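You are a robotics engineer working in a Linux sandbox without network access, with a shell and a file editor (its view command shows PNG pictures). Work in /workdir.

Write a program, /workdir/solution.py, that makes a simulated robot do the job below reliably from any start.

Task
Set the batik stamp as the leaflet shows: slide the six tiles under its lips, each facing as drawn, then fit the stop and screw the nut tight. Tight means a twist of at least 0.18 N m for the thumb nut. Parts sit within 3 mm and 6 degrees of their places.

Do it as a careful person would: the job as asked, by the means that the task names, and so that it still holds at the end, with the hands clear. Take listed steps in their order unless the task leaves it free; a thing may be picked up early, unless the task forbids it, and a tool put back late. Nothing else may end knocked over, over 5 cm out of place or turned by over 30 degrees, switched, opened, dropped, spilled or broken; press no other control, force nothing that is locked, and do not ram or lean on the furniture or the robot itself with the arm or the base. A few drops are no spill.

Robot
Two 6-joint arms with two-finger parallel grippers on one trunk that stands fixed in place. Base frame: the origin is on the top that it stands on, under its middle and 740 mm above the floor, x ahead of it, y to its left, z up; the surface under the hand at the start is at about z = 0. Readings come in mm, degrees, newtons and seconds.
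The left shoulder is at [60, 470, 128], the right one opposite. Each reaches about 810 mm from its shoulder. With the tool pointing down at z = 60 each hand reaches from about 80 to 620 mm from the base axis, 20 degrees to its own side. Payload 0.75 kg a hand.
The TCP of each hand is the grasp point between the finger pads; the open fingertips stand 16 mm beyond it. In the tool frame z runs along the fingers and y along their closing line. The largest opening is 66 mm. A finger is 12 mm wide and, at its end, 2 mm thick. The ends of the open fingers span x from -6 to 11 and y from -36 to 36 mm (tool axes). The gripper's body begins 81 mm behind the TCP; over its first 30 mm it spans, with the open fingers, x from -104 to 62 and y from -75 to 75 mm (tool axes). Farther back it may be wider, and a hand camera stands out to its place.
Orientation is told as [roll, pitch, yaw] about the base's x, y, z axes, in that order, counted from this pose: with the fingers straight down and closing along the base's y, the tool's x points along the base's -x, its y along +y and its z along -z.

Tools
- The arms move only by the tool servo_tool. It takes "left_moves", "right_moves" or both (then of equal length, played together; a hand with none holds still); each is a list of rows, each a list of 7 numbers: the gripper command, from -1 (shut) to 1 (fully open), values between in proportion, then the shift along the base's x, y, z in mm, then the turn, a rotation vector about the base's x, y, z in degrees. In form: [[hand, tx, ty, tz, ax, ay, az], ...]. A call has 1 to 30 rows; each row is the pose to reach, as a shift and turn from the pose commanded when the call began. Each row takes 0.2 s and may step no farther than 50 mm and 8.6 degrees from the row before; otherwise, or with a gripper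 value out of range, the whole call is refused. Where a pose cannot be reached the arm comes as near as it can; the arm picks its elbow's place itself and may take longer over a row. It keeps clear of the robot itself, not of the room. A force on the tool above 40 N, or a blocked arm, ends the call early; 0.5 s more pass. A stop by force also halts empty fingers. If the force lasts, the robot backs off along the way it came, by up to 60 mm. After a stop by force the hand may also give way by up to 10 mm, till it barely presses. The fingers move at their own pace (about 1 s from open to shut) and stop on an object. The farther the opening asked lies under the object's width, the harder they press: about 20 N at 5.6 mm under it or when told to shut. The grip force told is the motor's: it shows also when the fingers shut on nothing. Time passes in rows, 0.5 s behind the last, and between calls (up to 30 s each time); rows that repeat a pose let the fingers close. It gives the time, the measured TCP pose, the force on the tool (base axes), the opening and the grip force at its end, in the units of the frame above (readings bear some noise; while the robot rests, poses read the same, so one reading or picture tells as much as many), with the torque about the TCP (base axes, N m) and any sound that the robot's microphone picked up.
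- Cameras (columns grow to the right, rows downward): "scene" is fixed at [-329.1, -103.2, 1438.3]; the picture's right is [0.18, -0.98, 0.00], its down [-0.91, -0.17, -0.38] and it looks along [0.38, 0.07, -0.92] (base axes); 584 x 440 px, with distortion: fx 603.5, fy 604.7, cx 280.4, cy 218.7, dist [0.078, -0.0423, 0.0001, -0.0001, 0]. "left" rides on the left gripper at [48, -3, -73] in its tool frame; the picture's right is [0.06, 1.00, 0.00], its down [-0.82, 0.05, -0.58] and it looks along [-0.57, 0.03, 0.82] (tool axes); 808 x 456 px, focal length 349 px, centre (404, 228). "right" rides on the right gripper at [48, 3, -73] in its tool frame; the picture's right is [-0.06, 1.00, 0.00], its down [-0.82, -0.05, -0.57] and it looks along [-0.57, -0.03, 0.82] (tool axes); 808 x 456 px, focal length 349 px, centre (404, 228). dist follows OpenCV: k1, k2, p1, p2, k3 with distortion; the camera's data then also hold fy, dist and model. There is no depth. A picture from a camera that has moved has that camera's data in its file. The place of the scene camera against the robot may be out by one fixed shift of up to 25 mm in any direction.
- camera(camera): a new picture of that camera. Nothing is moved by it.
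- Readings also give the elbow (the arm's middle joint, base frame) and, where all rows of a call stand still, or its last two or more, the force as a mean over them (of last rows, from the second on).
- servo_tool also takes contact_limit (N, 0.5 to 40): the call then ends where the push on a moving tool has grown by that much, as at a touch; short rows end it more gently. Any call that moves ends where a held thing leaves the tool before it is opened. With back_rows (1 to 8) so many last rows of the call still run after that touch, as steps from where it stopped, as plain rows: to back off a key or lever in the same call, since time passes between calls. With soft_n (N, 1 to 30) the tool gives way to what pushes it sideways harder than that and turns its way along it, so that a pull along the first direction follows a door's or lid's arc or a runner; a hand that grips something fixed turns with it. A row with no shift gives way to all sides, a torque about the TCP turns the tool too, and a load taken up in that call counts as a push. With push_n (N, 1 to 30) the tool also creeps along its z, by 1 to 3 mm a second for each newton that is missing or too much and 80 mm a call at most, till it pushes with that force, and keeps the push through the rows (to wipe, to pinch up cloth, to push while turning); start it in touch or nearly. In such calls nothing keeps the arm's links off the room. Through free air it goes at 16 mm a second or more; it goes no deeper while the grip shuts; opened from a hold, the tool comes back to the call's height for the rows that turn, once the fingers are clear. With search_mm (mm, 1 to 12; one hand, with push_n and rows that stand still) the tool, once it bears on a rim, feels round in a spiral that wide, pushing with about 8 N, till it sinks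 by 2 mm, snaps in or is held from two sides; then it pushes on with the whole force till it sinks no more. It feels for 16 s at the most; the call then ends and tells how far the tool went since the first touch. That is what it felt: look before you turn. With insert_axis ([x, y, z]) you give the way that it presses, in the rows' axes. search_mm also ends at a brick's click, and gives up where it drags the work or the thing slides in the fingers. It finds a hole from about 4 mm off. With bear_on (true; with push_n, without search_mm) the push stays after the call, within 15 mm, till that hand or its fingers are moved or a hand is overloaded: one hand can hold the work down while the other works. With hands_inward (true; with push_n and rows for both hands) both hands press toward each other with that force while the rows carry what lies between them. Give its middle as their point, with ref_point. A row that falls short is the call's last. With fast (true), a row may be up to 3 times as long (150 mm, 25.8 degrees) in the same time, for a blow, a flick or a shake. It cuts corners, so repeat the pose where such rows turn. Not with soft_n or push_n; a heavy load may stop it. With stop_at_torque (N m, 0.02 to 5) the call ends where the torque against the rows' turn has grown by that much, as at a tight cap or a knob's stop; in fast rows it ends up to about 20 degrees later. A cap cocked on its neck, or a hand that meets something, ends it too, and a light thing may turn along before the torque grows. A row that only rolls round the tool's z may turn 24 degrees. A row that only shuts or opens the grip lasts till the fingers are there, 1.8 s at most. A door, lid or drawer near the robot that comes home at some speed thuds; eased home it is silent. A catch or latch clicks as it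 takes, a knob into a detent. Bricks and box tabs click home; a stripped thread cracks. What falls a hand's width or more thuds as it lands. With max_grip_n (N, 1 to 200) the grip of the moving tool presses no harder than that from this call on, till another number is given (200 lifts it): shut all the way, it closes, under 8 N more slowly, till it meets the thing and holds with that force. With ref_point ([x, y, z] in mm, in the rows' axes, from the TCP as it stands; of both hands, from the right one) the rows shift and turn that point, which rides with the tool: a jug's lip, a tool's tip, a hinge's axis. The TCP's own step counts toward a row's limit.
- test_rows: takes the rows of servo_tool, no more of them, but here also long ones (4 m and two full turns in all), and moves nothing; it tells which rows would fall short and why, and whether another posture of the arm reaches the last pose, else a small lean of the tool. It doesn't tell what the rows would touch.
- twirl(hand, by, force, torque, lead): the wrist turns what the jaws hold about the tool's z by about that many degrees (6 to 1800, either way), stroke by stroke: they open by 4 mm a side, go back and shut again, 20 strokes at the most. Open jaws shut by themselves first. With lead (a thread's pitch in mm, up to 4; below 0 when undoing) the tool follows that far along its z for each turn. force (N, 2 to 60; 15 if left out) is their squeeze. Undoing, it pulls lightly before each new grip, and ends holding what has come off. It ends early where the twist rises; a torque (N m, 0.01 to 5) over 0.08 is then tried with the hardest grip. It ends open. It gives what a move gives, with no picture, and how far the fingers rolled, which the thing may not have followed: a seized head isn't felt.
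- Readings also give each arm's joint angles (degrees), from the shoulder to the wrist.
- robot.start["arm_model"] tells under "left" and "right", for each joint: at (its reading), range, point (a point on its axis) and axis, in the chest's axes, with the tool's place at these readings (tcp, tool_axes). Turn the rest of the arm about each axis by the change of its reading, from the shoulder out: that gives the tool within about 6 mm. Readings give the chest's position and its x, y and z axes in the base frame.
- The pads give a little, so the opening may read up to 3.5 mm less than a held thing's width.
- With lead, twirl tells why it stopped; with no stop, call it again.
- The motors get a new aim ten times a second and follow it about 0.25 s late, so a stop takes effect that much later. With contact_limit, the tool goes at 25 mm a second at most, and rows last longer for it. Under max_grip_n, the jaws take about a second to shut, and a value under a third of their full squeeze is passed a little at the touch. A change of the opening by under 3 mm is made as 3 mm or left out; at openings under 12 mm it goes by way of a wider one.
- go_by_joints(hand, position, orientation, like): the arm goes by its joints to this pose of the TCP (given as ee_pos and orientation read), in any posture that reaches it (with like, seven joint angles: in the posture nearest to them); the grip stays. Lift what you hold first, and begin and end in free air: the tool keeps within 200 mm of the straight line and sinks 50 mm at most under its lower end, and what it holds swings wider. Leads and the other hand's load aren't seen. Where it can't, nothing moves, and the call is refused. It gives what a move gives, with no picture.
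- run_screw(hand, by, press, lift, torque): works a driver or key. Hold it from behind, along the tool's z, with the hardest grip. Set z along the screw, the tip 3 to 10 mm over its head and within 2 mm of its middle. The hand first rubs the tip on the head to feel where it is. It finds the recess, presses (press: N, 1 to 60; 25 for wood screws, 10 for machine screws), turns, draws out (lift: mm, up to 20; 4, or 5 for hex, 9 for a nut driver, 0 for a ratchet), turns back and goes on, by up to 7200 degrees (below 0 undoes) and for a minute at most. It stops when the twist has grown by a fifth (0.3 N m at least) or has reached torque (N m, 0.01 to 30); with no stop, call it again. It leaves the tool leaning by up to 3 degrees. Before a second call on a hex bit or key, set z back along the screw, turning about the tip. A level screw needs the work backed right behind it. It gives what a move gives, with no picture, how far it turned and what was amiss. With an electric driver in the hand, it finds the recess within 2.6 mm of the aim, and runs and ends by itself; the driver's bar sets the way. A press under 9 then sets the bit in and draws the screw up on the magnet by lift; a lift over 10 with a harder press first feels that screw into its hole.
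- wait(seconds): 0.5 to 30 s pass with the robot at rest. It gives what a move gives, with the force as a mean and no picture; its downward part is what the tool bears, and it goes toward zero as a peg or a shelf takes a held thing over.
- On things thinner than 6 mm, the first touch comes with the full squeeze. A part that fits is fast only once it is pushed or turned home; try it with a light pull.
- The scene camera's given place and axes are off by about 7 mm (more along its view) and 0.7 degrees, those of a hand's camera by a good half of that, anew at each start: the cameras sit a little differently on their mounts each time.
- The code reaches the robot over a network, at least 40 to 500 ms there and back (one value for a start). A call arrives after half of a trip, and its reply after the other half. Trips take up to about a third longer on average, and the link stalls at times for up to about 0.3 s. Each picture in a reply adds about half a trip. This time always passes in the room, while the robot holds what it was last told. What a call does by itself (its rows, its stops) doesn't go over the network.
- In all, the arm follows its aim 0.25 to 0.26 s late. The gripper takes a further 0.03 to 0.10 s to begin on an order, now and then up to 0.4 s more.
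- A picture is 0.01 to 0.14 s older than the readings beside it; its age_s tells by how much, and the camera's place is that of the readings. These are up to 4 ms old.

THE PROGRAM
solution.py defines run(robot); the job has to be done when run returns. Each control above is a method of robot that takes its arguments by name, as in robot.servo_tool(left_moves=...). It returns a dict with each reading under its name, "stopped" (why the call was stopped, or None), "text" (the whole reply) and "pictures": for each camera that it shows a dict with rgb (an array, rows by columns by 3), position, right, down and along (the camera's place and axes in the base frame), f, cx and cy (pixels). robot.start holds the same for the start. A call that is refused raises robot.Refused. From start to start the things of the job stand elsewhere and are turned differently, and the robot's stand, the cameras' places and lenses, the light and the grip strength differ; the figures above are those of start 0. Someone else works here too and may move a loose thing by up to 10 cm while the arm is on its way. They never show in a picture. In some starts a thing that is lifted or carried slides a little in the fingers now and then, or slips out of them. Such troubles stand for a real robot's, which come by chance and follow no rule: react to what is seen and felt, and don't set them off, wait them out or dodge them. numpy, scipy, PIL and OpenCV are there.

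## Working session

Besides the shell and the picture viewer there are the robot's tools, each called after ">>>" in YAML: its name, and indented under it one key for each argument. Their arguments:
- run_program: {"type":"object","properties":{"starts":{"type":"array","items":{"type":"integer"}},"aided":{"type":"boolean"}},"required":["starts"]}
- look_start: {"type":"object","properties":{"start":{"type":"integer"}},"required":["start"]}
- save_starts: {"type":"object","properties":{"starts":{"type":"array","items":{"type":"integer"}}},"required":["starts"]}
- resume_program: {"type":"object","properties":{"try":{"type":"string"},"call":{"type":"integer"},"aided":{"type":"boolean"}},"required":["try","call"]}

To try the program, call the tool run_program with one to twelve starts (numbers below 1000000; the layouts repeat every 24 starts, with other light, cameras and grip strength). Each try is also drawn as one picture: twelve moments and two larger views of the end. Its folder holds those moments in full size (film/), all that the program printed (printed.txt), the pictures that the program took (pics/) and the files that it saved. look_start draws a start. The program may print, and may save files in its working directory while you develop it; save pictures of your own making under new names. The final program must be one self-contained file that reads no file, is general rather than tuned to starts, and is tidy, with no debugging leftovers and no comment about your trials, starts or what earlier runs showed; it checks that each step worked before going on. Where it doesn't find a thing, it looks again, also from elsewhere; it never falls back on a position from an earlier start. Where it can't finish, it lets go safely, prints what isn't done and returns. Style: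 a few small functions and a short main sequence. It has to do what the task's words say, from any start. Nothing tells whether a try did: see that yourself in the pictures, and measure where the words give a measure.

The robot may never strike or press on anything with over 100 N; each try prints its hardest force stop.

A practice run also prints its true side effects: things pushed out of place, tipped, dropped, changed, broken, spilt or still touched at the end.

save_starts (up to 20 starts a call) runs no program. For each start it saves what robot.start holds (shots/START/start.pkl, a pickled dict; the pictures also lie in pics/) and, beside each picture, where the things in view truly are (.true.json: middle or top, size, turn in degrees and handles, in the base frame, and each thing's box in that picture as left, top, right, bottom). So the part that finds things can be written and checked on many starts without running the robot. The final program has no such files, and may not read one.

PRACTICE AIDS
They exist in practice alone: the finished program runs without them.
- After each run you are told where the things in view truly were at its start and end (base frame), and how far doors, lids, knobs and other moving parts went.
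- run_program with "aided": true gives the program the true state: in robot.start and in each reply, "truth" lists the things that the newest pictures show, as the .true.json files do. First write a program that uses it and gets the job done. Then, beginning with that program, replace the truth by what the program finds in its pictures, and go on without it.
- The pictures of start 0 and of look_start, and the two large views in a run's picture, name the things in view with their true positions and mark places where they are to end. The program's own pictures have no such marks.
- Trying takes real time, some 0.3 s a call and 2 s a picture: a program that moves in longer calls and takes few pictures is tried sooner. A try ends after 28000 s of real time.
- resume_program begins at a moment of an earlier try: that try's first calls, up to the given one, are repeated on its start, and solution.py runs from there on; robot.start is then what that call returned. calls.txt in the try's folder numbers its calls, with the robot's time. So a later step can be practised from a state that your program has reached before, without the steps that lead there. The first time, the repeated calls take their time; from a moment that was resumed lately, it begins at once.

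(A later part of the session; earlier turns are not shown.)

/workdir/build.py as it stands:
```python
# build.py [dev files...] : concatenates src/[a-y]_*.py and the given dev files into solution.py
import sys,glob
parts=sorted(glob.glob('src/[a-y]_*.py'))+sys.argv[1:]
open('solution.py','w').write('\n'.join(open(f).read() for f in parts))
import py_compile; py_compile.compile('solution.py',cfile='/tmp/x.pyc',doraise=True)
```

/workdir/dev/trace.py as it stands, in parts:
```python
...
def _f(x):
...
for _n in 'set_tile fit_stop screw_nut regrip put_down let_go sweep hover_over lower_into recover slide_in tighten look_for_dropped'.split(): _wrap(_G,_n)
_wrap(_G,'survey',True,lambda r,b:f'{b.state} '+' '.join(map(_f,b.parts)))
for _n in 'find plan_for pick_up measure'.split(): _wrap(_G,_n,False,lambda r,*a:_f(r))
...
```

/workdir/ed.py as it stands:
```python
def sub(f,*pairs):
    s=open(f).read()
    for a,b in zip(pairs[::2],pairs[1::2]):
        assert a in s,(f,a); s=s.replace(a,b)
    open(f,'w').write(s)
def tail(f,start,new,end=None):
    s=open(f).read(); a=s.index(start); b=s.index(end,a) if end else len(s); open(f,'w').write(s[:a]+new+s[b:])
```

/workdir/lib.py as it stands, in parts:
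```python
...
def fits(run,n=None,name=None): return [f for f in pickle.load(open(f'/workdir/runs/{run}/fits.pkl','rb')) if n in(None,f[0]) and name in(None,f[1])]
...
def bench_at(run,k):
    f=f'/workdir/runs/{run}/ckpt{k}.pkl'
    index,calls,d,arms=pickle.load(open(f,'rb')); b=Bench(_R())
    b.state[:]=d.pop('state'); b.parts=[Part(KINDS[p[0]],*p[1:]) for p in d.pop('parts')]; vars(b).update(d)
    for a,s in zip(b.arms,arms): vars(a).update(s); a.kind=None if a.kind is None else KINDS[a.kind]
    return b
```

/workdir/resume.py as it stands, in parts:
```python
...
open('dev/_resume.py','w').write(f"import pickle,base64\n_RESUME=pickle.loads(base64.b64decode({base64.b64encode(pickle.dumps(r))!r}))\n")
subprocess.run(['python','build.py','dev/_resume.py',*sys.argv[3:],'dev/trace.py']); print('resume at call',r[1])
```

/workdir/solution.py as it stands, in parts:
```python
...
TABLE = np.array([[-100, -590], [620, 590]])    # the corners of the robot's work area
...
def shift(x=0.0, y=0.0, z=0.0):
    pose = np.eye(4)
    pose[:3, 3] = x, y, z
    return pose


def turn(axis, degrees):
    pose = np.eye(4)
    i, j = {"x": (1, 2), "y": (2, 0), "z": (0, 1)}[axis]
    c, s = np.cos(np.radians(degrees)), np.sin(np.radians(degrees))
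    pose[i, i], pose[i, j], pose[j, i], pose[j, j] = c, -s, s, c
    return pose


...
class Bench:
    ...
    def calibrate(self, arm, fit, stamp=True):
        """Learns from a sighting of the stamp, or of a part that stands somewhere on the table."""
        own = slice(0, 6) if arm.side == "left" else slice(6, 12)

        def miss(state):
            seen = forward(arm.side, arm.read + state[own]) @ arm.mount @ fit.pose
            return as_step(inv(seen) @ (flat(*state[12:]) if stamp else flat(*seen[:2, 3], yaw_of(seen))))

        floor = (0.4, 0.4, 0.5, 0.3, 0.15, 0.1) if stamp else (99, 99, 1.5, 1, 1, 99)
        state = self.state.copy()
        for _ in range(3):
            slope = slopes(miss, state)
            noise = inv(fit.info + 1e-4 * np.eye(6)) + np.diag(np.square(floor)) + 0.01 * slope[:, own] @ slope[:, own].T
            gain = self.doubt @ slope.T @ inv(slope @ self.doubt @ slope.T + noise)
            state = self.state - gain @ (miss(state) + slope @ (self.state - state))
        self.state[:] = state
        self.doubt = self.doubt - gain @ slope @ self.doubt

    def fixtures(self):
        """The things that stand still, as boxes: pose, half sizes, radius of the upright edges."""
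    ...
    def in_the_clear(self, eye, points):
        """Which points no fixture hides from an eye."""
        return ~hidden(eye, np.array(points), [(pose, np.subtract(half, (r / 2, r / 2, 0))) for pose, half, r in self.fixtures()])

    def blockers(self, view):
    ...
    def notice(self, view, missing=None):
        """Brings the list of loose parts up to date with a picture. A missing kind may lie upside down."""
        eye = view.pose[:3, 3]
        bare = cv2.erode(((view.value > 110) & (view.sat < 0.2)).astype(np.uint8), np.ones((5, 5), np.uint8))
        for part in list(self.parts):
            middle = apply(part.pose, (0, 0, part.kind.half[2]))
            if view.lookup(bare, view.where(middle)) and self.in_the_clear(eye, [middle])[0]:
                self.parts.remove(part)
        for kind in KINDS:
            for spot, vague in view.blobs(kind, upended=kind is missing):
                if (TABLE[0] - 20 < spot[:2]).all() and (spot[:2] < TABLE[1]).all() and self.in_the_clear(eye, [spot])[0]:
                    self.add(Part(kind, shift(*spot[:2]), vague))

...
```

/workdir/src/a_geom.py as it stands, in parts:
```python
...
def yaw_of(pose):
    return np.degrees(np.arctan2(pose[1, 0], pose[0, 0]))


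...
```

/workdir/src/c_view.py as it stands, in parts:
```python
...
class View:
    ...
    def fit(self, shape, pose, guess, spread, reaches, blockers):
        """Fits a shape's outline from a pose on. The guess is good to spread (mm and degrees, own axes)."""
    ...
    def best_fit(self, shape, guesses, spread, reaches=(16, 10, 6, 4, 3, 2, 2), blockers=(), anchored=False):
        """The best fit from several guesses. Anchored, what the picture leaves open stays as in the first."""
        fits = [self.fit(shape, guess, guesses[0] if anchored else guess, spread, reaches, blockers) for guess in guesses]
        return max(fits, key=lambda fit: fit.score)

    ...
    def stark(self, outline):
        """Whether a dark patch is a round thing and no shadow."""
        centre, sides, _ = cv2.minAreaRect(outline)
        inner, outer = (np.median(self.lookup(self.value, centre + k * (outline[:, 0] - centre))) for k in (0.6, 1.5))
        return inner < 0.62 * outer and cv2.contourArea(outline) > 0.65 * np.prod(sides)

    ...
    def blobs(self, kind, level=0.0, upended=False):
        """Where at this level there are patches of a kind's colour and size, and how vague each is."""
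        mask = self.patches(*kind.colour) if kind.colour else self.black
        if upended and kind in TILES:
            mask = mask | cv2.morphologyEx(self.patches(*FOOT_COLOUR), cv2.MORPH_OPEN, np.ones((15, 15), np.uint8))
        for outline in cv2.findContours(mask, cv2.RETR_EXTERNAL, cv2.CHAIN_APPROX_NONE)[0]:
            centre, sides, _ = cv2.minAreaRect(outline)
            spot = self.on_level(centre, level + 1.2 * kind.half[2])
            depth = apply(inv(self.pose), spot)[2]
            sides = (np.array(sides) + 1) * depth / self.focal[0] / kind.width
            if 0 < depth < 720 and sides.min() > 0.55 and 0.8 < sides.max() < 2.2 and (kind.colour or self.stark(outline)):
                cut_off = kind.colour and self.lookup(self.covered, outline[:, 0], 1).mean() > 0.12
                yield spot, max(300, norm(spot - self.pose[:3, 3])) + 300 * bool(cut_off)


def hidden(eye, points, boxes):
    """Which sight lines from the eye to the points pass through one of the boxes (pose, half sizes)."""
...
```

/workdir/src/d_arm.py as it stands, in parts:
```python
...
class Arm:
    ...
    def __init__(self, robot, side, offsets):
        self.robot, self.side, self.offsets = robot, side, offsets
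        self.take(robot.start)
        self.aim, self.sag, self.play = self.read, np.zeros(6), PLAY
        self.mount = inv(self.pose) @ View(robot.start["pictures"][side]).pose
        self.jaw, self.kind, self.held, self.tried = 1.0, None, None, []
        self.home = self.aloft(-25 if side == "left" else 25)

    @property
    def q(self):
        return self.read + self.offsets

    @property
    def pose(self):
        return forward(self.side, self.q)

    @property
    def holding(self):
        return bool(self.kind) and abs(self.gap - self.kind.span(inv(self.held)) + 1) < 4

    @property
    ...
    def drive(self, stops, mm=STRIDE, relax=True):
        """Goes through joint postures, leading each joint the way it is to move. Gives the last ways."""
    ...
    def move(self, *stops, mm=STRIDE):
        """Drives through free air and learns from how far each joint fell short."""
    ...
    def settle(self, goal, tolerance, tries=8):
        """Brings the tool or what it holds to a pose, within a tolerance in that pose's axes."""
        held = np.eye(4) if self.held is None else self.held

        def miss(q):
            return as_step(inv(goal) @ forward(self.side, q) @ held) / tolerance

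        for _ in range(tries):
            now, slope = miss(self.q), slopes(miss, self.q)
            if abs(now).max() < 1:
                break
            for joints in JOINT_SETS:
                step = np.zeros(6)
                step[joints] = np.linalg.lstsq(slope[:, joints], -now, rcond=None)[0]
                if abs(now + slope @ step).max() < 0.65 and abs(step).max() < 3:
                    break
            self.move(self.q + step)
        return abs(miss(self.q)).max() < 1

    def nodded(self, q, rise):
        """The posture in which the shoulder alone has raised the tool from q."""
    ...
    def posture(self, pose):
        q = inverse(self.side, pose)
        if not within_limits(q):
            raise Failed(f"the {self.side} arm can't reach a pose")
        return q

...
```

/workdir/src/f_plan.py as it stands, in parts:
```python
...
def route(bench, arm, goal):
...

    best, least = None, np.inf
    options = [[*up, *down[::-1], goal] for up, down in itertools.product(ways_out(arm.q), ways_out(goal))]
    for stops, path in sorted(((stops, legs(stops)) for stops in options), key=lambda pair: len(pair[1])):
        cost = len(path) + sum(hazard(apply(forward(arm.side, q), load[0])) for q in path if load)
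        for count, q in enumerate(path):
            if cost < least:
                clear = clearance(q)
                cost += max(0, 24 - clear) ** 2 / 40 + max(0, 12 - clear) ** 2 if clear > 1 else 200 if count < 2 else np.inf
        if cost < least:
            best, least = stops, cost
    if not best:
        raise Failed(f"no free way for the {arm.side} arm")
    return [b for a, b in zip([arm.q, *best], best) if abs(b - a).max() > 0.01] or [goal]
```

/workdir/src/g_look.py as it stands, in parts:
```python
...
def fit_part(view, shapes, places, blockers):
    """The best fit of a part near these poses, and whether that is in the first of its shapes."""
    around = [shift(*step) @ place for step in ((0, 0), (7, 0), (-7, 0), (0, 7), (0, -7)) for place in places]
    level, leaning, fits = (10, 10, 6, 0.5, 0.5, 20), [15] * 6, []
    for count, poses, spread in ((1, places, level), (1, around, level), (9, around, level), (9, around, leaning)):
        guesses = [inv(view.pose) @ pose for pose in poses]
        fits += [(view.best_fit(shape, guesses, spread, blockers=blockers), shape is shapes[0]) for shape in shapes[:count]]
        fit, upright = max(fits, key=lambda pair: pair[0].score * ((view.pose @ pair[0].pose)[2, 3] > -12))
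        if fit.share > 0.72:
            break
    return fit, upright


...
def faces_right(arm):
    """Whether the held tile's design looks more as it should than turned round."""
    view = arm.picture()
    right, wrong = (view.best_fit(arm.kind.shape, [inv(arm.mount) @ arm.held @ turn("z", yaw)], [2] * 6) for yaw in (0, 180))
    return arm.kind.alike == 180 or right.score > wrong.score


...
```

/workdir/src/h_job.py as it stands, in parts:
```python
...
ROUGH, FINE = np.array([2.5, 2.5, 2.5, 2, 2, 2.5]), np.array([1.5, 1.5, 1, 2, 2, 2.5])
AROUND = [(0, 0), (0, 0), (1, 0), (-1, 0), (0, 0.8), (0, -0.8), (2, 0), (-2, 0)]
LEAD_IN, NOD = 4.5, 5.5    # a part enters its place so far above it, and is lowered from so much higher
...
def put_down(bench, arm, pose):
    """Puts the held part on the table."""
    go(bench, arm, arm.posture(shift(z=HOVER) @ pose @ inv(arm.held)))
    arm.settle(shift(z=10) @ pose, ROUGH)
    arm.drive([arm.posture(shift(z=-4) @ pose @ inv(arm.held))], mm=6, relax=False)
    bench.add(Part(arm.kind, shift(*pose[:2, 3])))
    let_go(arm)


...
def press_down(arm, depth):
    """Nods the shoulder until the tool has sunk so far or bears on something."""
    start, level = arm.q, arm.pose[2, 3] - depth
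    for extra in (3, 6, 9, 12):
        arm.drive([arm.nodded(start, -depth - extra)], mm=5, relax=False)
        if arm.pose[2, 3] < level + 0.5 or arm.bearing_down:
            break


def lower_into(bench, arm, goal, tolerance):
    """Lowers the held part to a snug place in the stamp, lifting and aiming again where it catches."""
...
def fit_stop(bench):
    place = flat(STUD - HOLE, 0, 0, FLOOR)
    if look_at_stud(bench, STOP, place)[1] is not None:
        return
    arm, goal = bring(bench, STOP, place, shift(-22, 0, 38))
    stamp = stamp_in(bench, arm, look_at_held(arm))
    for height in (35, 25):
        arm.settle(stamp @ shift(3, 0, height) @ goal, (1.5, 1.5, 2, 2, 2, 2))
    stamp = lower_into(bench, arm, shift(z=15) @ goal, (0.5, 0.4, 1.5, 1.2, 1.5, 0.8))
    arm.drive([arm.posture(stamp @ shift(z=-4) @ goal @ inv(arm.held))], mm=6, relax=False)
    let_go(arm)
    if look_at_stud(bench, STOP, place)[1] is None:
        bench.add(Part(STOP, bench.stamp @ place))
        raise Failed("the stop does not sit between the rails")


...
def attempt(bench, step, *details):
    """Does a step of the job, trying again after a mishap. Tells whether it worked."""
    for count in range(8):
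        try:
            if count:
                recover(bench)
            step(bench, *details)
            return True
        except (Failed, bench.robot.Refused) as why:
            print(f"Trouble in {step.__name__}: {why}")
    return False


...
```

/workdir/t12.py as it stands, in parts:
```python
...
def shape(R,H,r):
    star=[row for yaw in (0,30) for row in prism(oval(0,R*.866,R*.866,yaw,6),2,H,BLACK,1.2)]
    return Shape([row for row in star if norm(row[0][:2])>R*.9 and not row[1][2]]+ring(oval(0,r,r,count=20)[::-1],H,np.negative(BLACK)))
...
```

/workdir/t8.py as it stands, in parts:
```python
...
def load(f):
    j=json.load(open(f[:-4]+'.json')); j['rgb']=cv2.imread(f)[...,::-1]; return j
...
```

```bash
cd /workdir && python - <<'EOF'
from ed import *
sub('src/h_job.py',"AROUND = [(0, 0), (0, 0), (1, 0), (-1, 0), (0, 0.8), (0, -0.8), (2, 0), (-2, 0)]","AROUND = [(0, 0), (0, 0), (0.8, 0), (0, 0), (-0.8, 0), (0, -0.7), (0, 0.7), (0, 0), (1.7, 0), (-1.7, 0)]",
"    stamp = lower_into(bench, arm, shift(z=15) @ goal, (0.5","    stamp = lower_into(bench, arm, shift(0.7, 0, 15) @ goal, (0.5")
sub('dev/trace.py',"lambda r,b:f'{b.state} '","lambda r,b:f'{b.state} leaflet {_f(b.leaflet)} '")
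EOF
python build.py dev/mishap.py dev/trace.py && python -c "import ast;ast.parse(open('solution.py').read())"
```

```text
(no output)
```

>>> run_program:
  starts: [111,86,88,121,98,100,106,122,118,124,113,117]

```text
start 111: the program ran to its end; ended at 391 s after 205 calls; force stops 0; side effects: none; picture: runs/032_start111/film.png
truly, at the start (base frame, mm): shoot tile middle [247.0, 56.0, 15.0], turned 30.0 degrees; flower tile middle [167.0, -165.0, 15.0], turned -86.0 degrees; fish tile middle [197.0, 310.0, 15.0], turned -56.0 degrees; fish tile middle [13.0, -290.0, 15.0], turned 116.0 degrees; flower tile middle [116.0, 331.0, 15.0], turned -123.0 degrees; shoot tile middle [188.0, 243.0, 15.0], turned 114.0 degrees; end stop middle [55.0, -180.0, 5.0], turned -73.0 degrees; thumb nut middle [178.0, -271.0, 7.0], turned 58.0 degrees
truly, at the end (base frame, mm): shoot tile middle [247.0, 56.0, 15.0], turned 30.0 degrees; flower tile middle [131.0, -225.0, 15.0], turned -82.0 degrees; fish tile middle [197.0, 310.0, 15.0], turned -56.0 degrees; fish tile middle [13.0, -290.0, 15.0], turned 116.0 degrees; flower tile middle [140.0, -47.0, 81.0], turned -90.0 degrees; shoot tile middle [140.0, -17.0, 81.0], turned -90.0 degrees; end stop middle [55.0, -180.0, 5.0], turned -73.0 degrees; thumb nut middle [178.0, -271.0, 7.0], turned 58.0 degrees
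DROPPED flange
Trouble in set_tile: provoked drop

start 86: the program ran to its end; ended at 339 s after 200 calls; force stops 1, the hardest at 42 N; side effects: none; picture: runs/032_start86/film.png
truly, at the start (base frame, mm): shoot tile middle [75.0, 233.0, 15.0], turned 14.0 degrees; flower tile middle [191.0, -266.0, 15.0], turned -145.0 degrees; fish tile middle [274.0, 81.0, 15.0], turned -143.0 degrees; fish tile middle [282.0, -32.0, 15.0], turned -157.0 degrees; flower tile middle [144.0, 337.0, 15.0], turned -142.0 degrees; shoot tile middle [56.0, 80.0, 15.0], turned 103.0 degrees; end stop middle [84.0, -223.0, 5.0], turned 79.0 degrees; thumb nut middle [153.0, -168.0, 7.0], turned 58.0 degrees
truly, at the end (base frame, mm): shoot tile middle [75.0, 233.0, 15.0], turned 14.0 degrees; flower tile middle [140.0, -44.0, 81.0], turned -91.0 degrees; fish tile middle [274.0, 81.0, 15.0], turned -143.0 degrees; fish tile middle [282.0, -32.0, 15.0], turned -157.0 degrees; flower tile middle [144.0, 337.0, 15.0], turned -142.0 degrees; shoot tile middle [140.0, -14.0, 81.0], turned -91.0 degrees; end stop middle [84.0, -223.0, 5.0], turned 79.0 degrees; thumb nut middle [153.0, -168.0, 7.0], turned 58.0 degrees
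DROPPED hover
Trouble in set_tile: provoked drop
Trouble in set_tile: the right arm did not get there (stopped in row 4 (right hand): the force on the tool passed its limit at 42 N (the readings are from after the stop); the commanded pose is now the measured one)

start 88: the program ran to its end; ended at 299 s after 171 calls; force stops 0; side effects: none; picture: runs/032_start88/film.png
truly, at the start (base frame, mm): shoot tile middle [91.0, 134.0, 15.0], turned 108.0 degrees; flower tile middle [96.0, -282.0, 15.0], turned -66.0 degrees; fish tile middle [163.0, 303.0, 15.0], turned 165.0 degrees; fish tile middle [223.0, -168.0, 15.0], turned 166.0 degrees; flower tile middle [217.0, 212.0, 15.0], turned -128.0 degrees; shoot tile middle [221.0, -6.0, 15.0], turned -29.0 degrees; end stop middle [272.0, -250.0, 5.0], turned -96.0 degrees; thumb nut middle [-47.0, -138.0, 7.0], turned 24.0 degrees
truly, at the end (base frame, mm): shoot tile middle [91.0, 134.0, 15.0], turned 108.0 degrees; flower tile middle [141.0, -144.0, 81.0], turned -90.0 degrees; fish tile middle [163.0, 303.0, 15.0], turned 165.0 degrees; fish tile middle [223.0, -168.0, 15.0], turned 166.0 degrees; flower tile middle [217.0, 212.0, 15.0], turned -128.0 degrees; shoot tile middle [141.0, -114.0, 81.0], turned -90.0 degrees; end stop middle [272.0, -250.0, 5.0], turned -96.0 degrees; thumb nut middle [-47.0, -138.0, 7.0], turned 24.0 degrees; stamp back middle [140.0, -100.0, 49.0], turned -90.0 degrees
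DROPPED stamp
Trouble in set_tile: provoked drop

start 121: the program ran to its end; ended at 256 s after 148 calls; force stops 0; side effects: none; picture: runs/032_start121/film.png
truly, at the start (base frame, mm): shoot tile middle [235.0, -65.0, 15.0], turned -3.0 degrees; flower tile middle [44.0, -175.0, 15.0], turned 35.0 degrees; fish tile middle [205.0, 114.0, 15.0], turned 74.0 degrees; fish tile middle [240.0, -172.0, 15.0], turned -93.0 degrees; flower tile middle [183.0, 264.0, 15.0], turned -146.0 degrees; shoot tile middle [339.0, 185.0, 15.0], turned -48.0 degrees; end stop middle [354.0, -401.0, 5.0], turned -134.0 degrees; thumb nut middle [259.0, -338.0, 7.0], turned 62.0 degrees; leaflet middle [400.0, -100.0, 133.0], turned -92.0 degrees; stamp back middle [140.0, -100.0, 49.0], turned -90.0 degrees
truly, at the end (base frame, mm): shoot tile middle [140.0, -114.0, 81.0], turned -90.0 degrees; flower tile middle [140.0, -144.0, 81.0], turned 90.0 degrees; fish tile middle [205.0, 114.0, 15.0], turned 74.0 degrees; fish tile middle [240.0, -172.0, 15.0], turned -93.0 degrees; flower tile middle [183.0, 264.0, 15.0], turned -146.0 degrees; shoot tile middle [339.0, 185.0, 15.0], turned -48.0 degrees; end stop middle [354.0, -401.0, 5.0], turned -134.0 degrees; thumb nut middle [259.0, -338.0, 7.0], turned 62.0 degrees; stamp back middle [140.0, -100.0, 49.0], turned -90.0 degrees; leaflet middle [400.0, -100.0, 133.0], turned -92.0 degrees
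DROPPED flange
Trouble in set_tile: provoked drop

start 98: the program ran to its end; ended at 324 s after 181 calls; force stops 0; side effects: none; picture: runs/032_start98/film.png
truly, at the start (base frame, mm): shoot tile middle [479.0, -56.0, 15.0], turned -144.0 degrees; flower tile middle [477.0, 297.0, 15.0], turned 166.0 degrees; fish tile middle [356.0, -127.0, 15.0], turned -157.0 degrees; fish tile middle [202.0, 369.0, 15.0], turned 108.0 degrees; flower tile middle [550.0, -190.0, 15.0], turned -121.0 degrees; shoot tile middle [516.0, -122.0, 15.0], turned -128.0 degrees; end stop middle [477.0, 175.0, 5.0], turned -20.0 degrees; thumb nut middle [352.0, 457.0, 7.0], turned 87.0 degrees; leaflet middle [174.0, 6.0, 133.0], turned 86.0 degrees; stamp back middle [360.0, 100.0, 49.0], turned 90.0 degrees
truly, at the end (base frame, mm): shoot tile middle [361.0, 115.0, 81.0], turned 90.0 degrees; flower tile middle [361.0, 145.0, 81.0], turned 90.0 degrees; fish tile middle [356.0, -127.0, 15.0], turned -157.0 degrees; fish tile middle [202.0, 369.0, 15.0], turned 108.0 degrees; flower tile middle [550.0, -190.0, 15.0], turned -121.0 degrees; shoot tile middle [516.0, -122.0, 15.0], turned -128.0 degrees; end stop middle [477.0, 175.0, 5.0], turned -20.0 degrees; thumb nut middle [352.0, 457.0, 7.0], turned 87.0 degrees
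DROPPED side
Trouble in set_tile: provoked drop

start 100: the program ran to its end; ended at 261 s after 164 calls; force stops 0; side effects: none; picture: runs/032_start100/film.png
truly, at the start (base frame, mm): shoot tile middle [260.0, -259.0, 15.0], turned -124.0 degrees; flower tile middle [262.0, 193.0, 15.0], turned -84.0 degrees; fish tile middle [288.0, -402.0, 15.0], turned 28.0 degrees; fish tile middle [-2.0, 268.0, 15.0], turned 51.0 degrees; flower tile middle [121.0, -227.0, 15.0], turned -66.0 degrees; shoot tile middle [-19.0, -163.0, 15.0], turned -1.0 degrees; end stop middle [9.0, 139.0, 5.0], turned -30.0 degrees; thumb nut middle [201.0, 340.0, 7.0], turned -146.0 degrees
truly, at the end (base frame, mm): shoot tile middle [260.0, -259.0, 15.0], turned -124.0 degrees; flower tile middle [111.0, -2.0, 81.0], turned -90.0 degrees; fish tile middle [288.0, -402.0, 15.0], turned 28.0 degrees; fish tile middle [-2.0, 268.0, 15.0], turned 51.0 degrees; flower tile middle [121.0, -227.0, 15.0], turned -66.0 degrees; shoot tile middle [110.0, -32.0, 81.0], turned 90.0 degrees; end stop middle [9.0, 139.0, 5.0], turned -30.0 degrees; thumb nut middle [201.0, 340.0, 7.0], turned -146.0 degrees
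DROPPED stamp
Trouble in set_tile: provoked drop

start 106: the program ran to its end; ended at 280 s after 150 calls; force stops 0; side effects: none; picture: runs/032_start106/film.png
truly, at the start (base frame, mm): shoot tile middle [151.0, 212.0, 15.0], turned -138.0 degrees; flower tile middle [218.0, -257.0, 15.0], turned 116.0 degrees; fish tile middle [217.0, -9.0, 15.0], turned 63.0 degrees; fish tile middle [233.0, -180.0, 15.0], turned 8.0 degrees; flower tile middle [138.0, 303.0, 15.0], turned 1.0 degrees; shoot tile middle [223.0, 118.0, 15.0], turned -85.0 degrees; end stop middle [410.0, -379.0, 5.0], turned -175.0 degrees; thumb nut middle [46.0, -302.0, 7.0], turned -44.0 degrees; leaflet middle [441.0, -79.0, 133.0], turned -81.0 degrees; stamp back middle [140.0, -100.0, 49.0], turned -90.0 degrees
truly, at the end (base frame, mm): shoot tile middle [151.0, 212.0, 15.0], turned -138.0 degrees; flower tile middle [140.0, -146.0, 81.0], turned -90.0 degrees; fish tile middle [217.0, -9.0, 15.0], turned 63.0 degrees; fish tile middle [233.0, -180.0, 15.0], turned 8.0 degrees; flower tile middle [138.0, 303.0, 15.0], turned 1.0 degrees; shoot tile middle [140.0, -116.0, 81.0], turned -90.0 degrees; end stop middle [410.0, -379.0, 5.0], turned -175.0 degrees; thumb nut middle [46.0, -302.0, 7.0], turned -44.0 degrees; stamp back middle [140.0, -100.0, 49.0], turned -90.0 degrees
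DROPPED flange
Trouble in set_tile: provoked drop

start 122: the program ran to its end; ended at 313 s after 169 calls; force stops 0; side effects: none; picture: runs/032_start122/film.png
truly, at the start (base frame, mm): shoot tile middle [479.0, -56.0, 15.0], turned -144.0 degrees; flower tile middle [477.0, 297.0, 15.0], turned 166.0 degrees; fish tile middle [356.0, -127.0, 15.0], turned -157.0 degrees; fish tile middle [202.0, 369.0, 15.0], turned 108.0 degrees; flower tile middle [550.0, -190.0, 15.0], turned -121.0 degrees; shoot tile middle [516.0, -122.0, 15.0], turned -128.0 degrees; end stop middle [477.0, 175.0, 5.0], turned -20.0 degrees; thumb nut middle [352.0, 457.0, 7.0], turned 87.0 degrees; stamp back middle [360.0, 100.0, 49.0], turned 90.0 degrees; leaflet middle [174.0, 6.0, 133.0], turned 86.0 degrees
truly, at the end (base frame, mm): shoot tile middle [360.0, 117.0, 81.0], turned 91.0 degrees; flower tile middle [360.0, 147.0, 81.0], turned 90.0 degrees; fish tile middle [356.0, -127.0, 15.0], turned -157.0 degrees; fish tile middle [202.0, 369.0, 15.0], turned 108.0 degrees; flower tile middle [550.0, -190.0, 15.0], turned -121.0 degrees; shoot tile middle [516.0, -122.0, 15.0], turned -128.0 degrees; end stop middle [477.0, 175.0, 5.0], turned -20.0 degrees; thumb nut middle [352.0, 457.0, 7.0], turned 87.0 degrees
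DROPPED stamp
Trouble in set_tile: provoked drop

start 118: the program ran to its end; ended at 262 s after 159 calls; force stops 0; side effects: none; picture: runs/032_start118/film.png
truly, at the start (base frame, mm): shoot tile middle [238.0, 18.0, 15.0], turned -42.0 degrees; flower tile middle [164.0, -301.0, 15.0], turned -76.0 degrees; fish tile middle [160.0, 286.0, 15.0], turned 37.0 degrees; fish tile middle [2.0, -284.0, 15.0], turned 31.0 degrees; flower tile middle [259.0, 192.0, 15.0], turned 143.0 degrees; shoot tile middle [267.0, 276.0, 15.0], turned -72.0 degrees; end stop middle [221.0, -117.0, 5.0], turned 122.0 degrees; thumb nut middle [35.0, -185.0, 7.0], turned 40.0 degrees; leaflet middle [401.0, -98.0, 133.0], turned -93.0 degrees; stamp back middle [140.0, 0.0, 49.0], turned -90.0 degrees
truly, at the end (base frame, mm): shoot tile middle [140.0, -17.0, 81.0], turned -90.0 degrees; flower tile middle [140.0, -47.0, 81.0], turned -90.0 degrees; fish tile middle [160.0, 286.0, 15.0], turned 37.0 degrees; fish tile middle [2.0, -284.0, 15.0], turned 31.0 degrees; flower tile middle [259.0, 192.0, 15.0], turned 143.0 degrees; shoot tile middle [267.0, 276.0, 15.0], turned -72.0 degrees; end stop middle [221.0, -117.0, 5.0], turned 122.0 degrees; thumb nut middle [35.0, -185.0, 7.0], turned 40.0 degrees; leaflet middle [401.0, -98.0, 133.0], turned -93.0 degrees
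DROPPED side
Trouble in set_tile: provoked drop

start 124: the program ran to its end; ended at 324 s after 182 calls; force stops 0; side effects: none; picture: runs/032_start124/film.png
truly, at the start (base frame, mm): shoot tile middle [260.0, -259.0, 15.0], turned -124.0 degrees; flower tile middle [262.0, 193.0, 15.0], turned -84.0 degrees; fish tile middle [288.0, -402.0, 15.0], turned 28.0 degrees; fish tile middle [-2.0, 268.0, 15.0], turned 51.0 degrees; flower tile middle [121.0, -227.0, 15.0], turned -66.0 degrees; shoot tile middle [-19.0, -163.0, 15.0], turned -1.0 degrees; end stop middle [9.0, 139.0, 5.0], turned -30.0 degrees; thumb nut middle [201.0, 340.0, 7.0], turned -146.0 degrees; stamp back middle [110.0, -50.0, 49.0], turned 90.0 degrees
truly, at the end (base frame, mm): shoot tile middle [260.0, -259.0, 15.0], turned -124.0 degrees; flower tile middle [225.0, 296.0, 17.0], turned -24.0 degrees; fish tile middle [288.0, -402.0, 15.0], turned 28.0 degrees; fish tile middle [-2.0, 268.0, 15.0], turned 51.0 degrees; flower tile middle [110.0, -1.0, 81.0], turned -90.0 degrees; shoot tile middle [110.0, -32.0, 81.0], turned 90.0 degrees; end stop middle [9.0, 139.0, 5.0], turned -30.0 degrees; thumb nut middle [201.0, 340.0, 7.0], turned -146.0 degrees
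DROPPED high
Trouble in set_tile: provoked drop

start 113: the program ran to its end; ended at 274 s after 163 calls; force stops 0; side effects: none; picture: runs/032_start113/film.png
truly, at the start (base frame, mm): shoot tile middle [159.0, 173.0, 15.0], turned 169.0 degrees; flower tile middle [48.0, -95.0, 15.0], turned -21.0 degrees; fish tile middle [218.0, 48.0, 15.0], turned -78.0 degrees; fish tile middle [171.0, -313.0, 15.0], turned 127.0 degrees; flower tile middle [155.0, 320.0, 15.0], turned -94.0 degrees; shoot tile middle [-19.0, 235.0, 15.0], turned -134.0 degrees; end stop middle [17.0, -193.0, 5.0], turned 173.0 degrees; thumb nut middle [148.0, -214.0, 7.0], turned -173.0 degrees
truly, at the end (base frame, mm): shoot tile middle [140.0, -16.0, 81.0], turned -92.0 degrees; flower tile middle [140.0, -47.0, 81.0], turned 88.0 degrees; fish tile middle [218.0, 48.0, 15.0], turned -78.0 degrees; fish tile middle [171.0, -313.0, 15.0], turned 127.0 degrees; flower tile middle [155.0, 320.0, 15.0], turned -94.0 degrees; shoot tile middle [-19.0, 235.0, 15.0], turned -134.0 degrees; end stop middle [17.0, -193.0, 5.0], turned 173.0 degrees; thumb nut middle [148.0, -214.0, 7.0], turned -173.0 degrees

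start 117: the program ran to its end; ended at 266 s after 156 calls; force stops 0; side effects: none; picture: runs/032_start117/film.png
truly, at the start (base frame, mm): shoot tile middle [220.0, 190.0, 15.0], turned 156.0 degrees; flower tile middle [346.0, -198.0, 15.0], turned -115.0 degrees; fish tile middle [44.0, 223.0, 15.0], turned 63.0 degrees; fish tile middle [119.0, -314.0, 15.0], turned -130.0 degrees; flower tile middle [118.0, 173.0, 15.0], turned 18.0 degrees; shoot tile middle [34.0, 135.0, 15.0], turned 14.0 degrees; end stop middle [125.0, -197.0, 5.0], turned -139.0 degrees; thumb nut middle [239.0, -4.0, 7.0], turned 48.0 degrees; leaflet middle [419.0, 82.0, 133.0], turned -98.0 degrees
truly, at the end (base frame, mm): shoot tile middle [140.0, -15.0, 81.0], turned -91.0 degrees; flower tile middle [140.0, -45.0, 81.0], turned 89.0 degrees; fish tile middle [44.0, 223.0, 15.0], turned 63.0 degrees; fish tile middle [119.0, -314.0, 15.0], turned -130.0 degrees; flower tile middle [118.0, 173.0, 15.0], turned 18.0 degrees; shoot tile middle [-18.0, 152.0, 15.0], turned 9.0 degrees; end stop middle [125.0, -197.0, 5.0], turned -139.0 degrees; thumb nut middle [239.0, -4.0, 7.0], turned 48.0 degrees
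DROPPED flange
Trouble in set_tile: provoked drop
```

```bash
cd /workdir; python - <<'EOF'
from lib import *
np.set_printoptions(precision=0)
LAY=pickle.load(open('layouts.pkl','rb'))
for d in sorted(glob.glob('runs/032_*')):
    run=d[5:]; lay=int(run.split('start')[1])%24; b=bench_at(run,1); T=[np.array(t[1:4]) for t in LAY[lay] if t[0]=='leaflet'][0]
    print(run,np.r_[b.leaflet[:2,3]-T[:2],(yaw_of(b.leaflet)-T[2]+180)%360-180],len(b.parts),[l.split()[1] for l in open(d+'/trace.txt') if 'CKPT 1' in l])
EOF
grep -v " move \|TEXT wait" runs/032_start86/trace.txt | cut -c1-170 | sed -n '/provoked/,$p' | head -90
```

```text
032_start100 [ 0. -9.  0.] 8 ['78']
032_start106 [-6. -5. -1.] 9 ['92']
032_start111 [-10.   2.   1.] 8 ['118']
032_start113 [-13.  -3.   1.] 8 ['76']
032_start117 [-7.  5.  0.] 8 ['76']
032_start118 [-6. -7. -2.] 8 ['81']
032_start121 [-2. -5.  1.] 8 ['86']
032_start122 [-4. -1. -2.] 7 ['89']
032_start124 [ 2. -4. -1.] 8 ['76']
032_start86 [-3.  0. -1.] 8 ['107']
032_start88 [-1.  4.  0.] 8 ['130']
032_start98 [ 6.  4. -2.] 8 ['91']
148   258    press_down RAISED Failed('provoked drop')
148   258  recover 
150   260   = held_in [  83.6   -0.1  104.6   -0.4    0.1 -180.0] F[ 0.1  2.1 -1.6] gap 29.0
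151   262   put_down  right [ 200.0 -270.0    0.0    0.0    0.0   60.0]
156   273     TEXT servo_tool {} right joints allow a turn about the tool's z of: [180.0, -160.0] | stops so far: 1, the hardest at 42 N | stopped in row 4 (right hand): 
156   273    settle RAISED Failed('the right arm did not get there (stopped in row 4 (right hand): the force on the tool passed its limit at 42 N (the readings are from a
156   273  recover 
159   276   = set_gap F[-2.7 -7.8 22.5] gap 33.3
160   278   look_for_dropped  flower tile [ 202.2 -269.1   14.0]
163   281     fit flower tile <fit 239 0.94> [ 0.0  0.3  1.0  0.2 -0.1 60.7]
163   281    = measure <flower tile [ 201.8 -266.1    0.8] 61>
163   281  set_tile  flower tile 0
166   285     fit flower tile <fit 244 0.95> [ 0.3  0.4 -0.4  0.3 -0.1 60.6]
166   285    = measure <flower tile [ 201.7 -265.9    0.4] 61>
166   285   = find <flower tile [ 201.7 -265.9    0.4] 61>
166   285   = plan_for <right g[  3.0   0.0  28.0   0.0 180.0   0.0] to [ 83.0   0.0  67.0   0.0   0.0 180.0] True 22>
169   290     fit flower tile <fit 253 0.96> [-0.1 -0.3 -0.1  0.2 -0.5  0.1]
169   290    = measure <flower tile [ 201.9 -266.2    0.3] 61>
170   292    = settle True [ 0.4  0.5 -1.2 -0.1 -0.0 -0.3]
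171   294    = settle True [ 0.7 -1.1  0.5  0.2 -0.3  0.2]
172   295    = set_gap F[ 1.5  3.2 -0.2] gap 29.0
172   295    = held_in [265.4  62.7   0.3   0.0   0.0 151.0] F[ 1.5  3.2 -0.2] gap 29.0
173   297   = pick_up True
176   302    fit flower tile <fit 217 0.91> [-0.3 -1.0 -0.2  0.4 -0.5 -0.2]
176   302   = look_at_held [ -2.7   0.1 -27.8   0.6  -0.2  -0.1]
176   302    fit mouth <fit 125 0.99> [ 0.3 -0.1  0.4 -0.2  0.1 -0.0]
176   302   = stamp_in held at [ 82.6   2.2 106.1   0.4   0.3 179.7]
177   305   = settle True [-0.0  0.3  0.3  0.7 -0.7 -0.4]
179   306   fit flower tile <fit 217 0.90> [ 0.0 -0.1  0.0 -0.2 -0.1 -0.1]
179   306   fit flower tile <fit 217 0.90> [-0.0  0.1  0.0  0.2  0.1 -0.1]
179   306   lower_into  right [ 83.0   0.0  67.0   0.0   0.0 180.0] (1.2, 0.3, 2, 1.2, 2, 0.8)
180   309    hover_over  right [ 83.0   0.0  71.5   0.0   0.0 180.0] (1.2, 0.3, 2, 1.2, 2, 0.8)
182   310      fit flower tile <fit 227 0.94> [-0.1 -0.2  0.2 -0.4 -0.1 -0.1]
182   310     = look_at_held [ -2.8  -0.1 -27.6   0.1  -0.3  -0.2]
182   310      fit mouth <fit 149 1.00> [ 0.5 -0.0 -0.5 -0.1 -0.2  0.0]
182   310     = stamp_in held at [ 82.6   1.5  77.7   1.6  -0.8 180.0]
184   314     = settle True [ 0.2 -0.2  0.7 -0.1 -0.3 -0.0]
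186   315      fit flower tile <fit 224 0.93> [ 0.0  0.0 -0.0  0.1 -0.1  0.0]
186   315     = look_at_held [ -2.7  -0.1 -27.6   0.2  -0.4  -0.1]
186   315      fit mouth <fit 157 0.98> [ 0.4 -0.0 -0.6 -0.0 -0.2 -0.0]
186   315     = stamp_in held at [  82.1    0.5   77.7   -1.9    0.2 -179.9]
186   315    = held_in [  82.1    0.5   77.7   -1.9    0.2 -179.9] F[ 0.5 -1.2 -1.3] gap 29.0
187   318    = press_down 10.7 F[-0.9 -5.7  5.4] gap 29.0
189   319     fit flower tile <fit 212 0.95> [ 0.0 -0.1  0.2 -0.1 -0.2  0.0]
189   319    = look_at_held [ -2.7  -0.2 -27.5   0.0  -0.6  -0.1]
189   319     fit mouth <fit 170 0.98> [ 0.3  0.2 -0.3  0.1  0.0 -0.0]
189   319    = stamp_in held at [  83.6    0.3   66.8    0.6   -0.2 -179.9]
189   319    = held_in [  83.6    0.3   66.8    0.6   -0.2 -179.9] F[-0.6 -4.2  4.9] gap 29.0
189   319   slide_in  right [140.7  -0.8  -0.3   0.1  -0.0 -90.3]
189   319    = held_in [  83.6    0.3   66.8    0.6   -0.2 -179.9] F[-0.6 -4.2  4.9] gap 29.0
192   324     fit flower tile <fit 223 0.92> [ 0.1 -0.0  0.0 -0.0 -0.2 -0.1]
192   324    = look_at_held [ -2.6  -0.2 -27.5   0.0  -0.8  -0.2]
192   324     fit mouth <fit 91 0.98> [-0.3 -0.3 -0.6  0.0 -0.0  0.0]
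192   324    = stamp_in held at [ 49.6   0.4  66.8  -0.0  -0.0 179.4]
192   324    = held_in [ 49.6   0.4  66.8  -0.0  -0.0 179.4] F[-0.9 -7.3  7.0] gap 29.0
192   324    = held_in [ 49.6   0.4  66.8  -0.0  -0.0 179.4] F[-0.9 -7.3  7.0] gap 29.0
195   328     fit flower tile <fit 218 0.90> [ 0.0 -0.0 -0.0 -0.0 -0.0  0.0]
195   328    = look_at_held [ -2.6  -0.2 -27.5  -0.0  -0.8  -0.2]
195   328     fit mouth <fit 77 0.94> [-0.3 -0.2 -0.5 -0.0 -0.0 -0.0]
195   328    = stamp_in held at [ 44.6   0.4  66.8   0.3  -0.2 179.3]
195   328    = held_in [ 44.6   0.4  66.8   0.3  -0.2 179.3] F[-1.7 -8.8  8.0] gap 29.0
195   328   let_go right
197   330    = set_gap F[0.1 1.0 0.6] gap 45.2
198   333  CKPT 3
198   333  set_tile  fish tile 0
198   333  set_tile  fish tile 180
198   333  set_tile  flower tile 0
198   333  set_tile  shoot tile 180
198   333  CKPT 7
198   333  fit_stop 
198   333  CKPT 8
198   333  screw_nut 
```

```bash
cd /workdir && sed -n '/provoked/,$p' runs/032_start86/trace.txt | cut -c1-170 | sed -n 1,14p; grep -h "= settle False" runs/031*/trace.txt | wc -l;  grep -h "= settle True" runs/031*/trace.txt | wc -l; grep "fit mouth\|= stamp_in" runs/032_start113/trace.txt | cut -c1-150 | tail -24;  grep "slide_in" runs/032_start113/trace.txt
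```

```text
148   258    press_down RAISED Failed('provoked drop')
148   258  recover 
150   260   = held_in [  83.6   -0.1  104.6   -0.4    0.1 -180.0] F[ 0.1  2.1 -1.6] gap 29.0
151   262   move 1 [ 0.00 -1.66 -5.96  0.01  7.62 -0.02] short [-0.00 -0.16  0.30  0.03 -0.35 -0.34] play [0.33 0.30 0.41 0.20 0.10 0.21]
151   262   put_down  right [ 200.0 -270.0    0.0    0.0    0.0   60.0]
152   266    move 1 [-23.26 -19.85  44.96   0.05 -25.03   6.20] short [-0.23  0.96  0.14  0.08 -0.22 -0.21] play [0.33 0.30 0.41 0.23 0.10 0.21]
153   268     move 1 [-0.23  4.78  3.66  0.06 -7.56 -0.17] short [ 0.20  0.74  0.16  0.05 -0.19 -0.03] play [0.25 0.30 0.41 0.25 0.10 0.22]
154   270     move 1 [ 0.00  1.09  0.00  0.00 -0.71  0.00] short [ 0.11  0.92  0.08 -0.02 -0.54  0.43] play [0.25 0.67 0.41 0.25 0.32 0.22]
155   271     move 1 [0.00 0.81 0.00 0.00 0.00 0.00] short [-0.10  0.42  0.37  0.05 -0.27 -0.04] play [0.25 0.84 0.41 0.25 0.32 0.22]
156   273     TEXT servo_tool {} right joints allow a turn about the tool's z of: [180.0, -160.0] | stops so far: 1, the hardest at 42 N | stopped in row 4 (right hand): 
156   273    settle RAISED Failed('the right arm did not get there (stopped in row 4 (right hand): the force on the tool passed its limit at 42 N (the readings are from a
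156   273  recover 
159   276   = set_gap F[-2.7 -7.8 22.5] gap 33.3
160   278   move 1 [ 0.00 -5.45 -4.30  0.08  9.74 -0.13] short [ 0.03 -1.41  0.01  0.09  0.59 -0.53] play [0.25 0.84 0.41 0.28 0.32 0.43]
11
575
 91   166      fit mouth <fit 199 0.86> [ 1.0  0.5 -0.4 -0.2 -0.3 -0.3]
 91   166     = stamp_in held at [82.3 -1.6 76.5  0.7  0.9  0.2]
 99   178      fit mouth <fit 198 0.89> [ 0.3  0.4 -0.2 -0.2 -0.3 -0.1]
 99   178     = stamp_in held at [83.4 -0.3 76.0  0.9  1.1 -0.1]
102   181      fit mouth <fit 199 0.90> [ 0.1  0.2 -0.3 -0.2 -0.2 -0.1]
102   181     = stamp_in held at [82.6  0.0 76.2  0.8  1.5 -0.2]
105   184     fit mouth <fit 228 0.88> [ 0.3 -0.1 -0.4 -0.1 -0.2  0.0]
105   184    = stamp_in held at [83.7  0.1 66.4  0.7  0.1 -0.4]
108   189     fit mouth <fit 111 0.83> [-0.6 -0.0 -0.3 -0.0 -0.1 -0.0]
108   189    = stamp_in held at [48.0  0.6 66.5  0.4  0.4 -0.1]
126   221    fit mouth <fit 157 0.99> [-0.6 -0.2  0.8 -0.0  0.1  0.1]
126   221   = stamp_in held at [  84.4   -2.3  110.0   -1.9   -1.9 -179.0]
132   227      fit mouth <fit 168 0.97> [ 0.4  0.1  0.1 -0.1 -0.1  0.0]
132   227     = stamp_in held at [ 82.5   1.2  77.1   1.5  -0.2 179.7]
142   242      fit mouth <fit 171 0.98> [ 0.3 -0.1  0.2 -0.1 -0.1  0.0]
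142   242     = stamp_in held at [ 83.1   0.8  76.3   1.5  -0.2 179.7]
150   253      fit mouth <fit 173 0.99> [ 0.1 -0.2  0.1 -0.1 -0.0 -0.0]
150   253     = stamp_in held at [ 82.7   0.1  76.5   1.9   0.3 179.9]
153   257     fit mouth <fit 165 0.95> [ 0.1 -0.2  0.0 -0.1 -0.1  0.0]
153   257    = stamp_in held at [ 83.2  -0.3  66.5   0.3   0.7 179.8]
156   261     fit mouth <fit 83 0.90> [-0.4  0.2 -0.1  0.0 -0.1 -0.0]
156   261    = stamp_in held at [ 49.9   0.2  66.4   0.9   0.4 178.6]
159   264     fit mouth <fit 85 0.90> [-0.4  0.3 -0.3  0.0 -0.0  0.0]
159   264    = stamp_in held at [ 47.5   0.2  66.5   0.5  -0.1 178.1]
105   184   slide_in  right [136.9  -0.9  -0.3  -0.2  -0.0 -89.3]
153   257   slide_in  right [137.2   0.2   0.0  -0.1   0.0 -89.3]
```

```bash
cd /workdir && python - <<'EOF'
from ed import *
sub('src/d_arm.py','''    @property
    def bearing_down(self):
        return self.reply[self.side + "_force"][2] > 6

''','''    def bears_down(self, newtons=6):
        return self.reply[self.side + "_force"][2] > newtons

''',"            self.move(self.q + step)\n","            self.move(self.q + step)\n            if self.bears_down(15):\n                break\n")
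sub('src/h_job.py',"arm.bearing_down","arm.bears_down()",
"    arm.drive([arm.posture(shift(z=-4) @ pose @ inv(arm.held))], mm=6, relax=False)\n","    if not arm.bears_down(10):\n        arm.drive([arm.posture(shift(z=-4) @ pose @ inv(arm.held))], mm=6, relax=False)\n",
"except (Failed, bench.robot.Refused) as why:","except (Failed, ValueError, bench.robot.Refused) as why:")
EOF
grep -n bearing_down src/* dev/*.py; python build.py && awk 'length>120 {print FILENAME": "FNR": "length}' solution.py; wc -l solution.py; python - <<'EOF'
import ast,re
s=open('/workdir/solution.py').read(); t=ast.parse(s)
names=[n.name for n in ast.walk(t) if isinstance(n,(ast.FunctionDef,ast.ClassDef))]
for n in t.body:
    if isinstance(n,ast.Assign): names+=[x.id for y in n.targets for x in ast.walk(y) if isinstance(x,ast.Name)]
print('unused',[n for n in names if len(re.findall(r'\b'+n+r'\b',s))<2])
print([(n.name,n.end_lineno-n.lineno+1) for n in ast.walk(t) if isinstance(n,ast.FunctionDef) and n.end_lineno-n.lineno>22])
import builtins
defined=set(dir(builtins))|{x.id for x in ast.walk(t) if isinstance(x,ast.Name) and isinstance(x.ctx,ast.Store)}|set(names)|{a.arg for a in ast.walk(t) if isinstance(a,ast.arg)}|{(a.asname or a.name) for n in ast.walk(t) if isinstance(n,(ast.Import,ast.ImportFrom)) for a in n.names}|{'why'}
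print('undefined',{x.id for x in ast.walk(t) if isinstance(x,ast.Name)}-defined)
EOF
```

```text
solution.py: 397: 122
solution.py: 443: 123
solution.py: 663: 121
solution.py: 700: 130
solution.py: 719: 122
solution.py: 919: 125
solution.py: 1047: 124
solution.py: 1136: 125
1487 solution.py
unused []
[('plan_for', 32), ('route', 36), ('measure', 28), ('pick_up', 28)]
undefined set()
```

```bash
cd /workdir && python - <<'EOF'
from ed import *
sub('src/c_view.py','''        fits = [self.fit(shape, guess, guesses[0] if anchored else guess, spread, reaches, blockers) for guess in guesses]
''','''        fits = [self.fit(shape, pose, guesses[0] if anchored else pose, spread, reaches, blockers) for pose in guesses]
''','''            if 0 < depth < 720 and sides.min() > 0.55 and 0.8 < sides.max() < 2.2 and (kind.colour or self.stark(outline)):
''','''            right_size = 0 < depth < 720 and sides.min() > 0.55 and 0.8 < sides.max() < 2.2
            if right_size and (kind.colour or self.stark(outline)):
''')
sub('src/e_bench.py','''            noise = inv(fit.info + 1e-4 * np.eye(6)) + np.diag(np.square(floor)) + 0.01 * slope[:, own] @ slope[:, own].T
''','''            noise = inv(fit.info + 1e-4 * np.eye(6)) + np.diag(np.square(floor))
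            noise += 0.01 * slope[:, own] @ slope[:, own].T
''','''        return ~hidden(eye, np.array(points), [(pose, np.subtract(half, (r / 2, r / 2, 0))) for pose, half, r in self.fixtures()])
''','''        boxes = [(pose, np.subtract(half, (radius / 2, radius / 2, 0))) for pose, half, radius in self.fixtures()]
        return ~hidden(eye, np.array(points), boxes)
''','''                if (TABLE[0] - 20 < spot[:2]).all() and (spot[:2] < TABLE[1]).all() and self.in_the_clear(eye, [spot])[0]:
''','''                on_table = (TABLE[0] - 20 < spot[:2]).all() and (spot[:2] < TABLE[1]).all()
                if on_table and self.in_the_clear(eye, [spot])[0]:
''')
sub('src/f_plan.py','''                cost += max(0, 24 - clear) ** 2 / 40 + max(0, 12 - clear) ** 2 if clear > 1 else 200 if count < 2 else np.inf
''','''                touching = 200 if count < 2 else np.inf
                cost += max(0, 24 - clear) ** 2 / 40 + max(0, 12 - clear) ** 2 if clear > 1 else touching
''')
sub('src/g_look.py','''        fits += [(view.best_fit(shape, guesses, spread, blockers=blockers), shape is shapes[0]) for shape in shapes[:count]]
''','''        for shape in shapes[:count]:
            fits.append((view.best_fit(shape, guesses, spread, blockers=blockers), shape is shapes[0]))
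''','''    right, wrong = (view.best_fit(arm.kind.shape, [inv(arm.mount) @ arm.held @ turn("z", yaw)], [2] * 6) for yaw in (0, 180))
''','''    pose = inv(arm.mount) @ arm.held
    right, wrong = (view.best_fit(arm.kind.shape, [pose @ turn("z", yaw)], [2] * 6) for yaw in (0, 180))
''','''    """The best fit of a part near these poses, and whether that is in the first of its shapes."""
''','''    """The best fit of a part near these poses and not under the table, and whether it is of the first shape."""
''')
EOF
cat build.py; python build.py && awk 'length>120 {print FILENAME": "FNR": "length}' solution.py; grep -n -B3 "^# ------" solution.py | head -50; python -c "
import importlib.util as u; s=u.spec_from_file_location('s','solution.py'); m=u.module_from_spec(s); import sys; sys.modules['s']=m; s.loader.exec_module(m); print('ok')"; grep -n "open(\|pickle\|truth\|imwrite" solution.py; rm -rf old/src_033; cp -r src old/src_033
```

```text
# build.py [dev files...] : concatenates src/[a-y]_*.py and the given dev files into solution.py
import sys,glob
parts=sorted(glob.glob('src/[a-y]_*.py'))+sys.argv[1:]
open('solution.py','w').write('\n'.join(open(f).read() for f in parts))
import py_compile; py_compile.compile('solution.py',cfile='/tmp/x.pyc',doraise=True)
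26-    """A step did not work."""
27-
28-
29:# ---------------------------------------------------------------- poses and kinematics
--
106-
107-
108-
109:# ---------------------------------------------------------------- models of the things
--
276-    return np.array(points, float)
277-
278-
279:# ---------------------------------------------------------------- pictures
--
459-    return blocked
460-
461-
462:# ---------------------------------------------------------------- the arms
--
620-        self.mount = inv(fit.pose)
621-
622-
623:# ---------------------------------------------------------------- what stands on the table
--
735-        self.parts = [old for old in self.parts if old.kind not in kinds or old.apart(part.pose[:, 3]) > radius]
736-
737-
738:# ---------------------------------------------------------------- planning
--
929-    return [b for a, b in zip([arm.q, *best], best) if abs(b - a).max() > 0.01] or [goal]
930-
931-
932:# ---------------------------------------------------------------- looking
--
1184-    return arm, on_stud(view, kind, stamp_in(bench, arm, view) @ place)
1185-
1186-
1187:# ---------------------------------------------------------------- the job
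ok
```

```bash
cd /workdir && python - <<'EOF'
s=open('src/a_geom.py').read(); open('src/a_geom.py','w').write(s.rstrip('\n')+'\n')
s=open('src/b_shapes.py').read(); open('src/b_shapes.py','w').write('\n'+s.lstrip('\n'))
EOF
python build.py; sed -n 102,110p solution.py; cp src/* old/src_033/; md5sum solution.py
```

```text
def slopes(function, x, step=1e-3):
    """The Jacobian of a function at x."""
    here = function(x)
    return np.array([function(x + step * unit) - here for unit in np.eye(len(x))]).T / step


# ---------------------------------------------------------------- models of the things

UP = np.array([0.0, 0.0, 1.0])
c8946c90c3173a7360616f816a680dfc  solution.py
```

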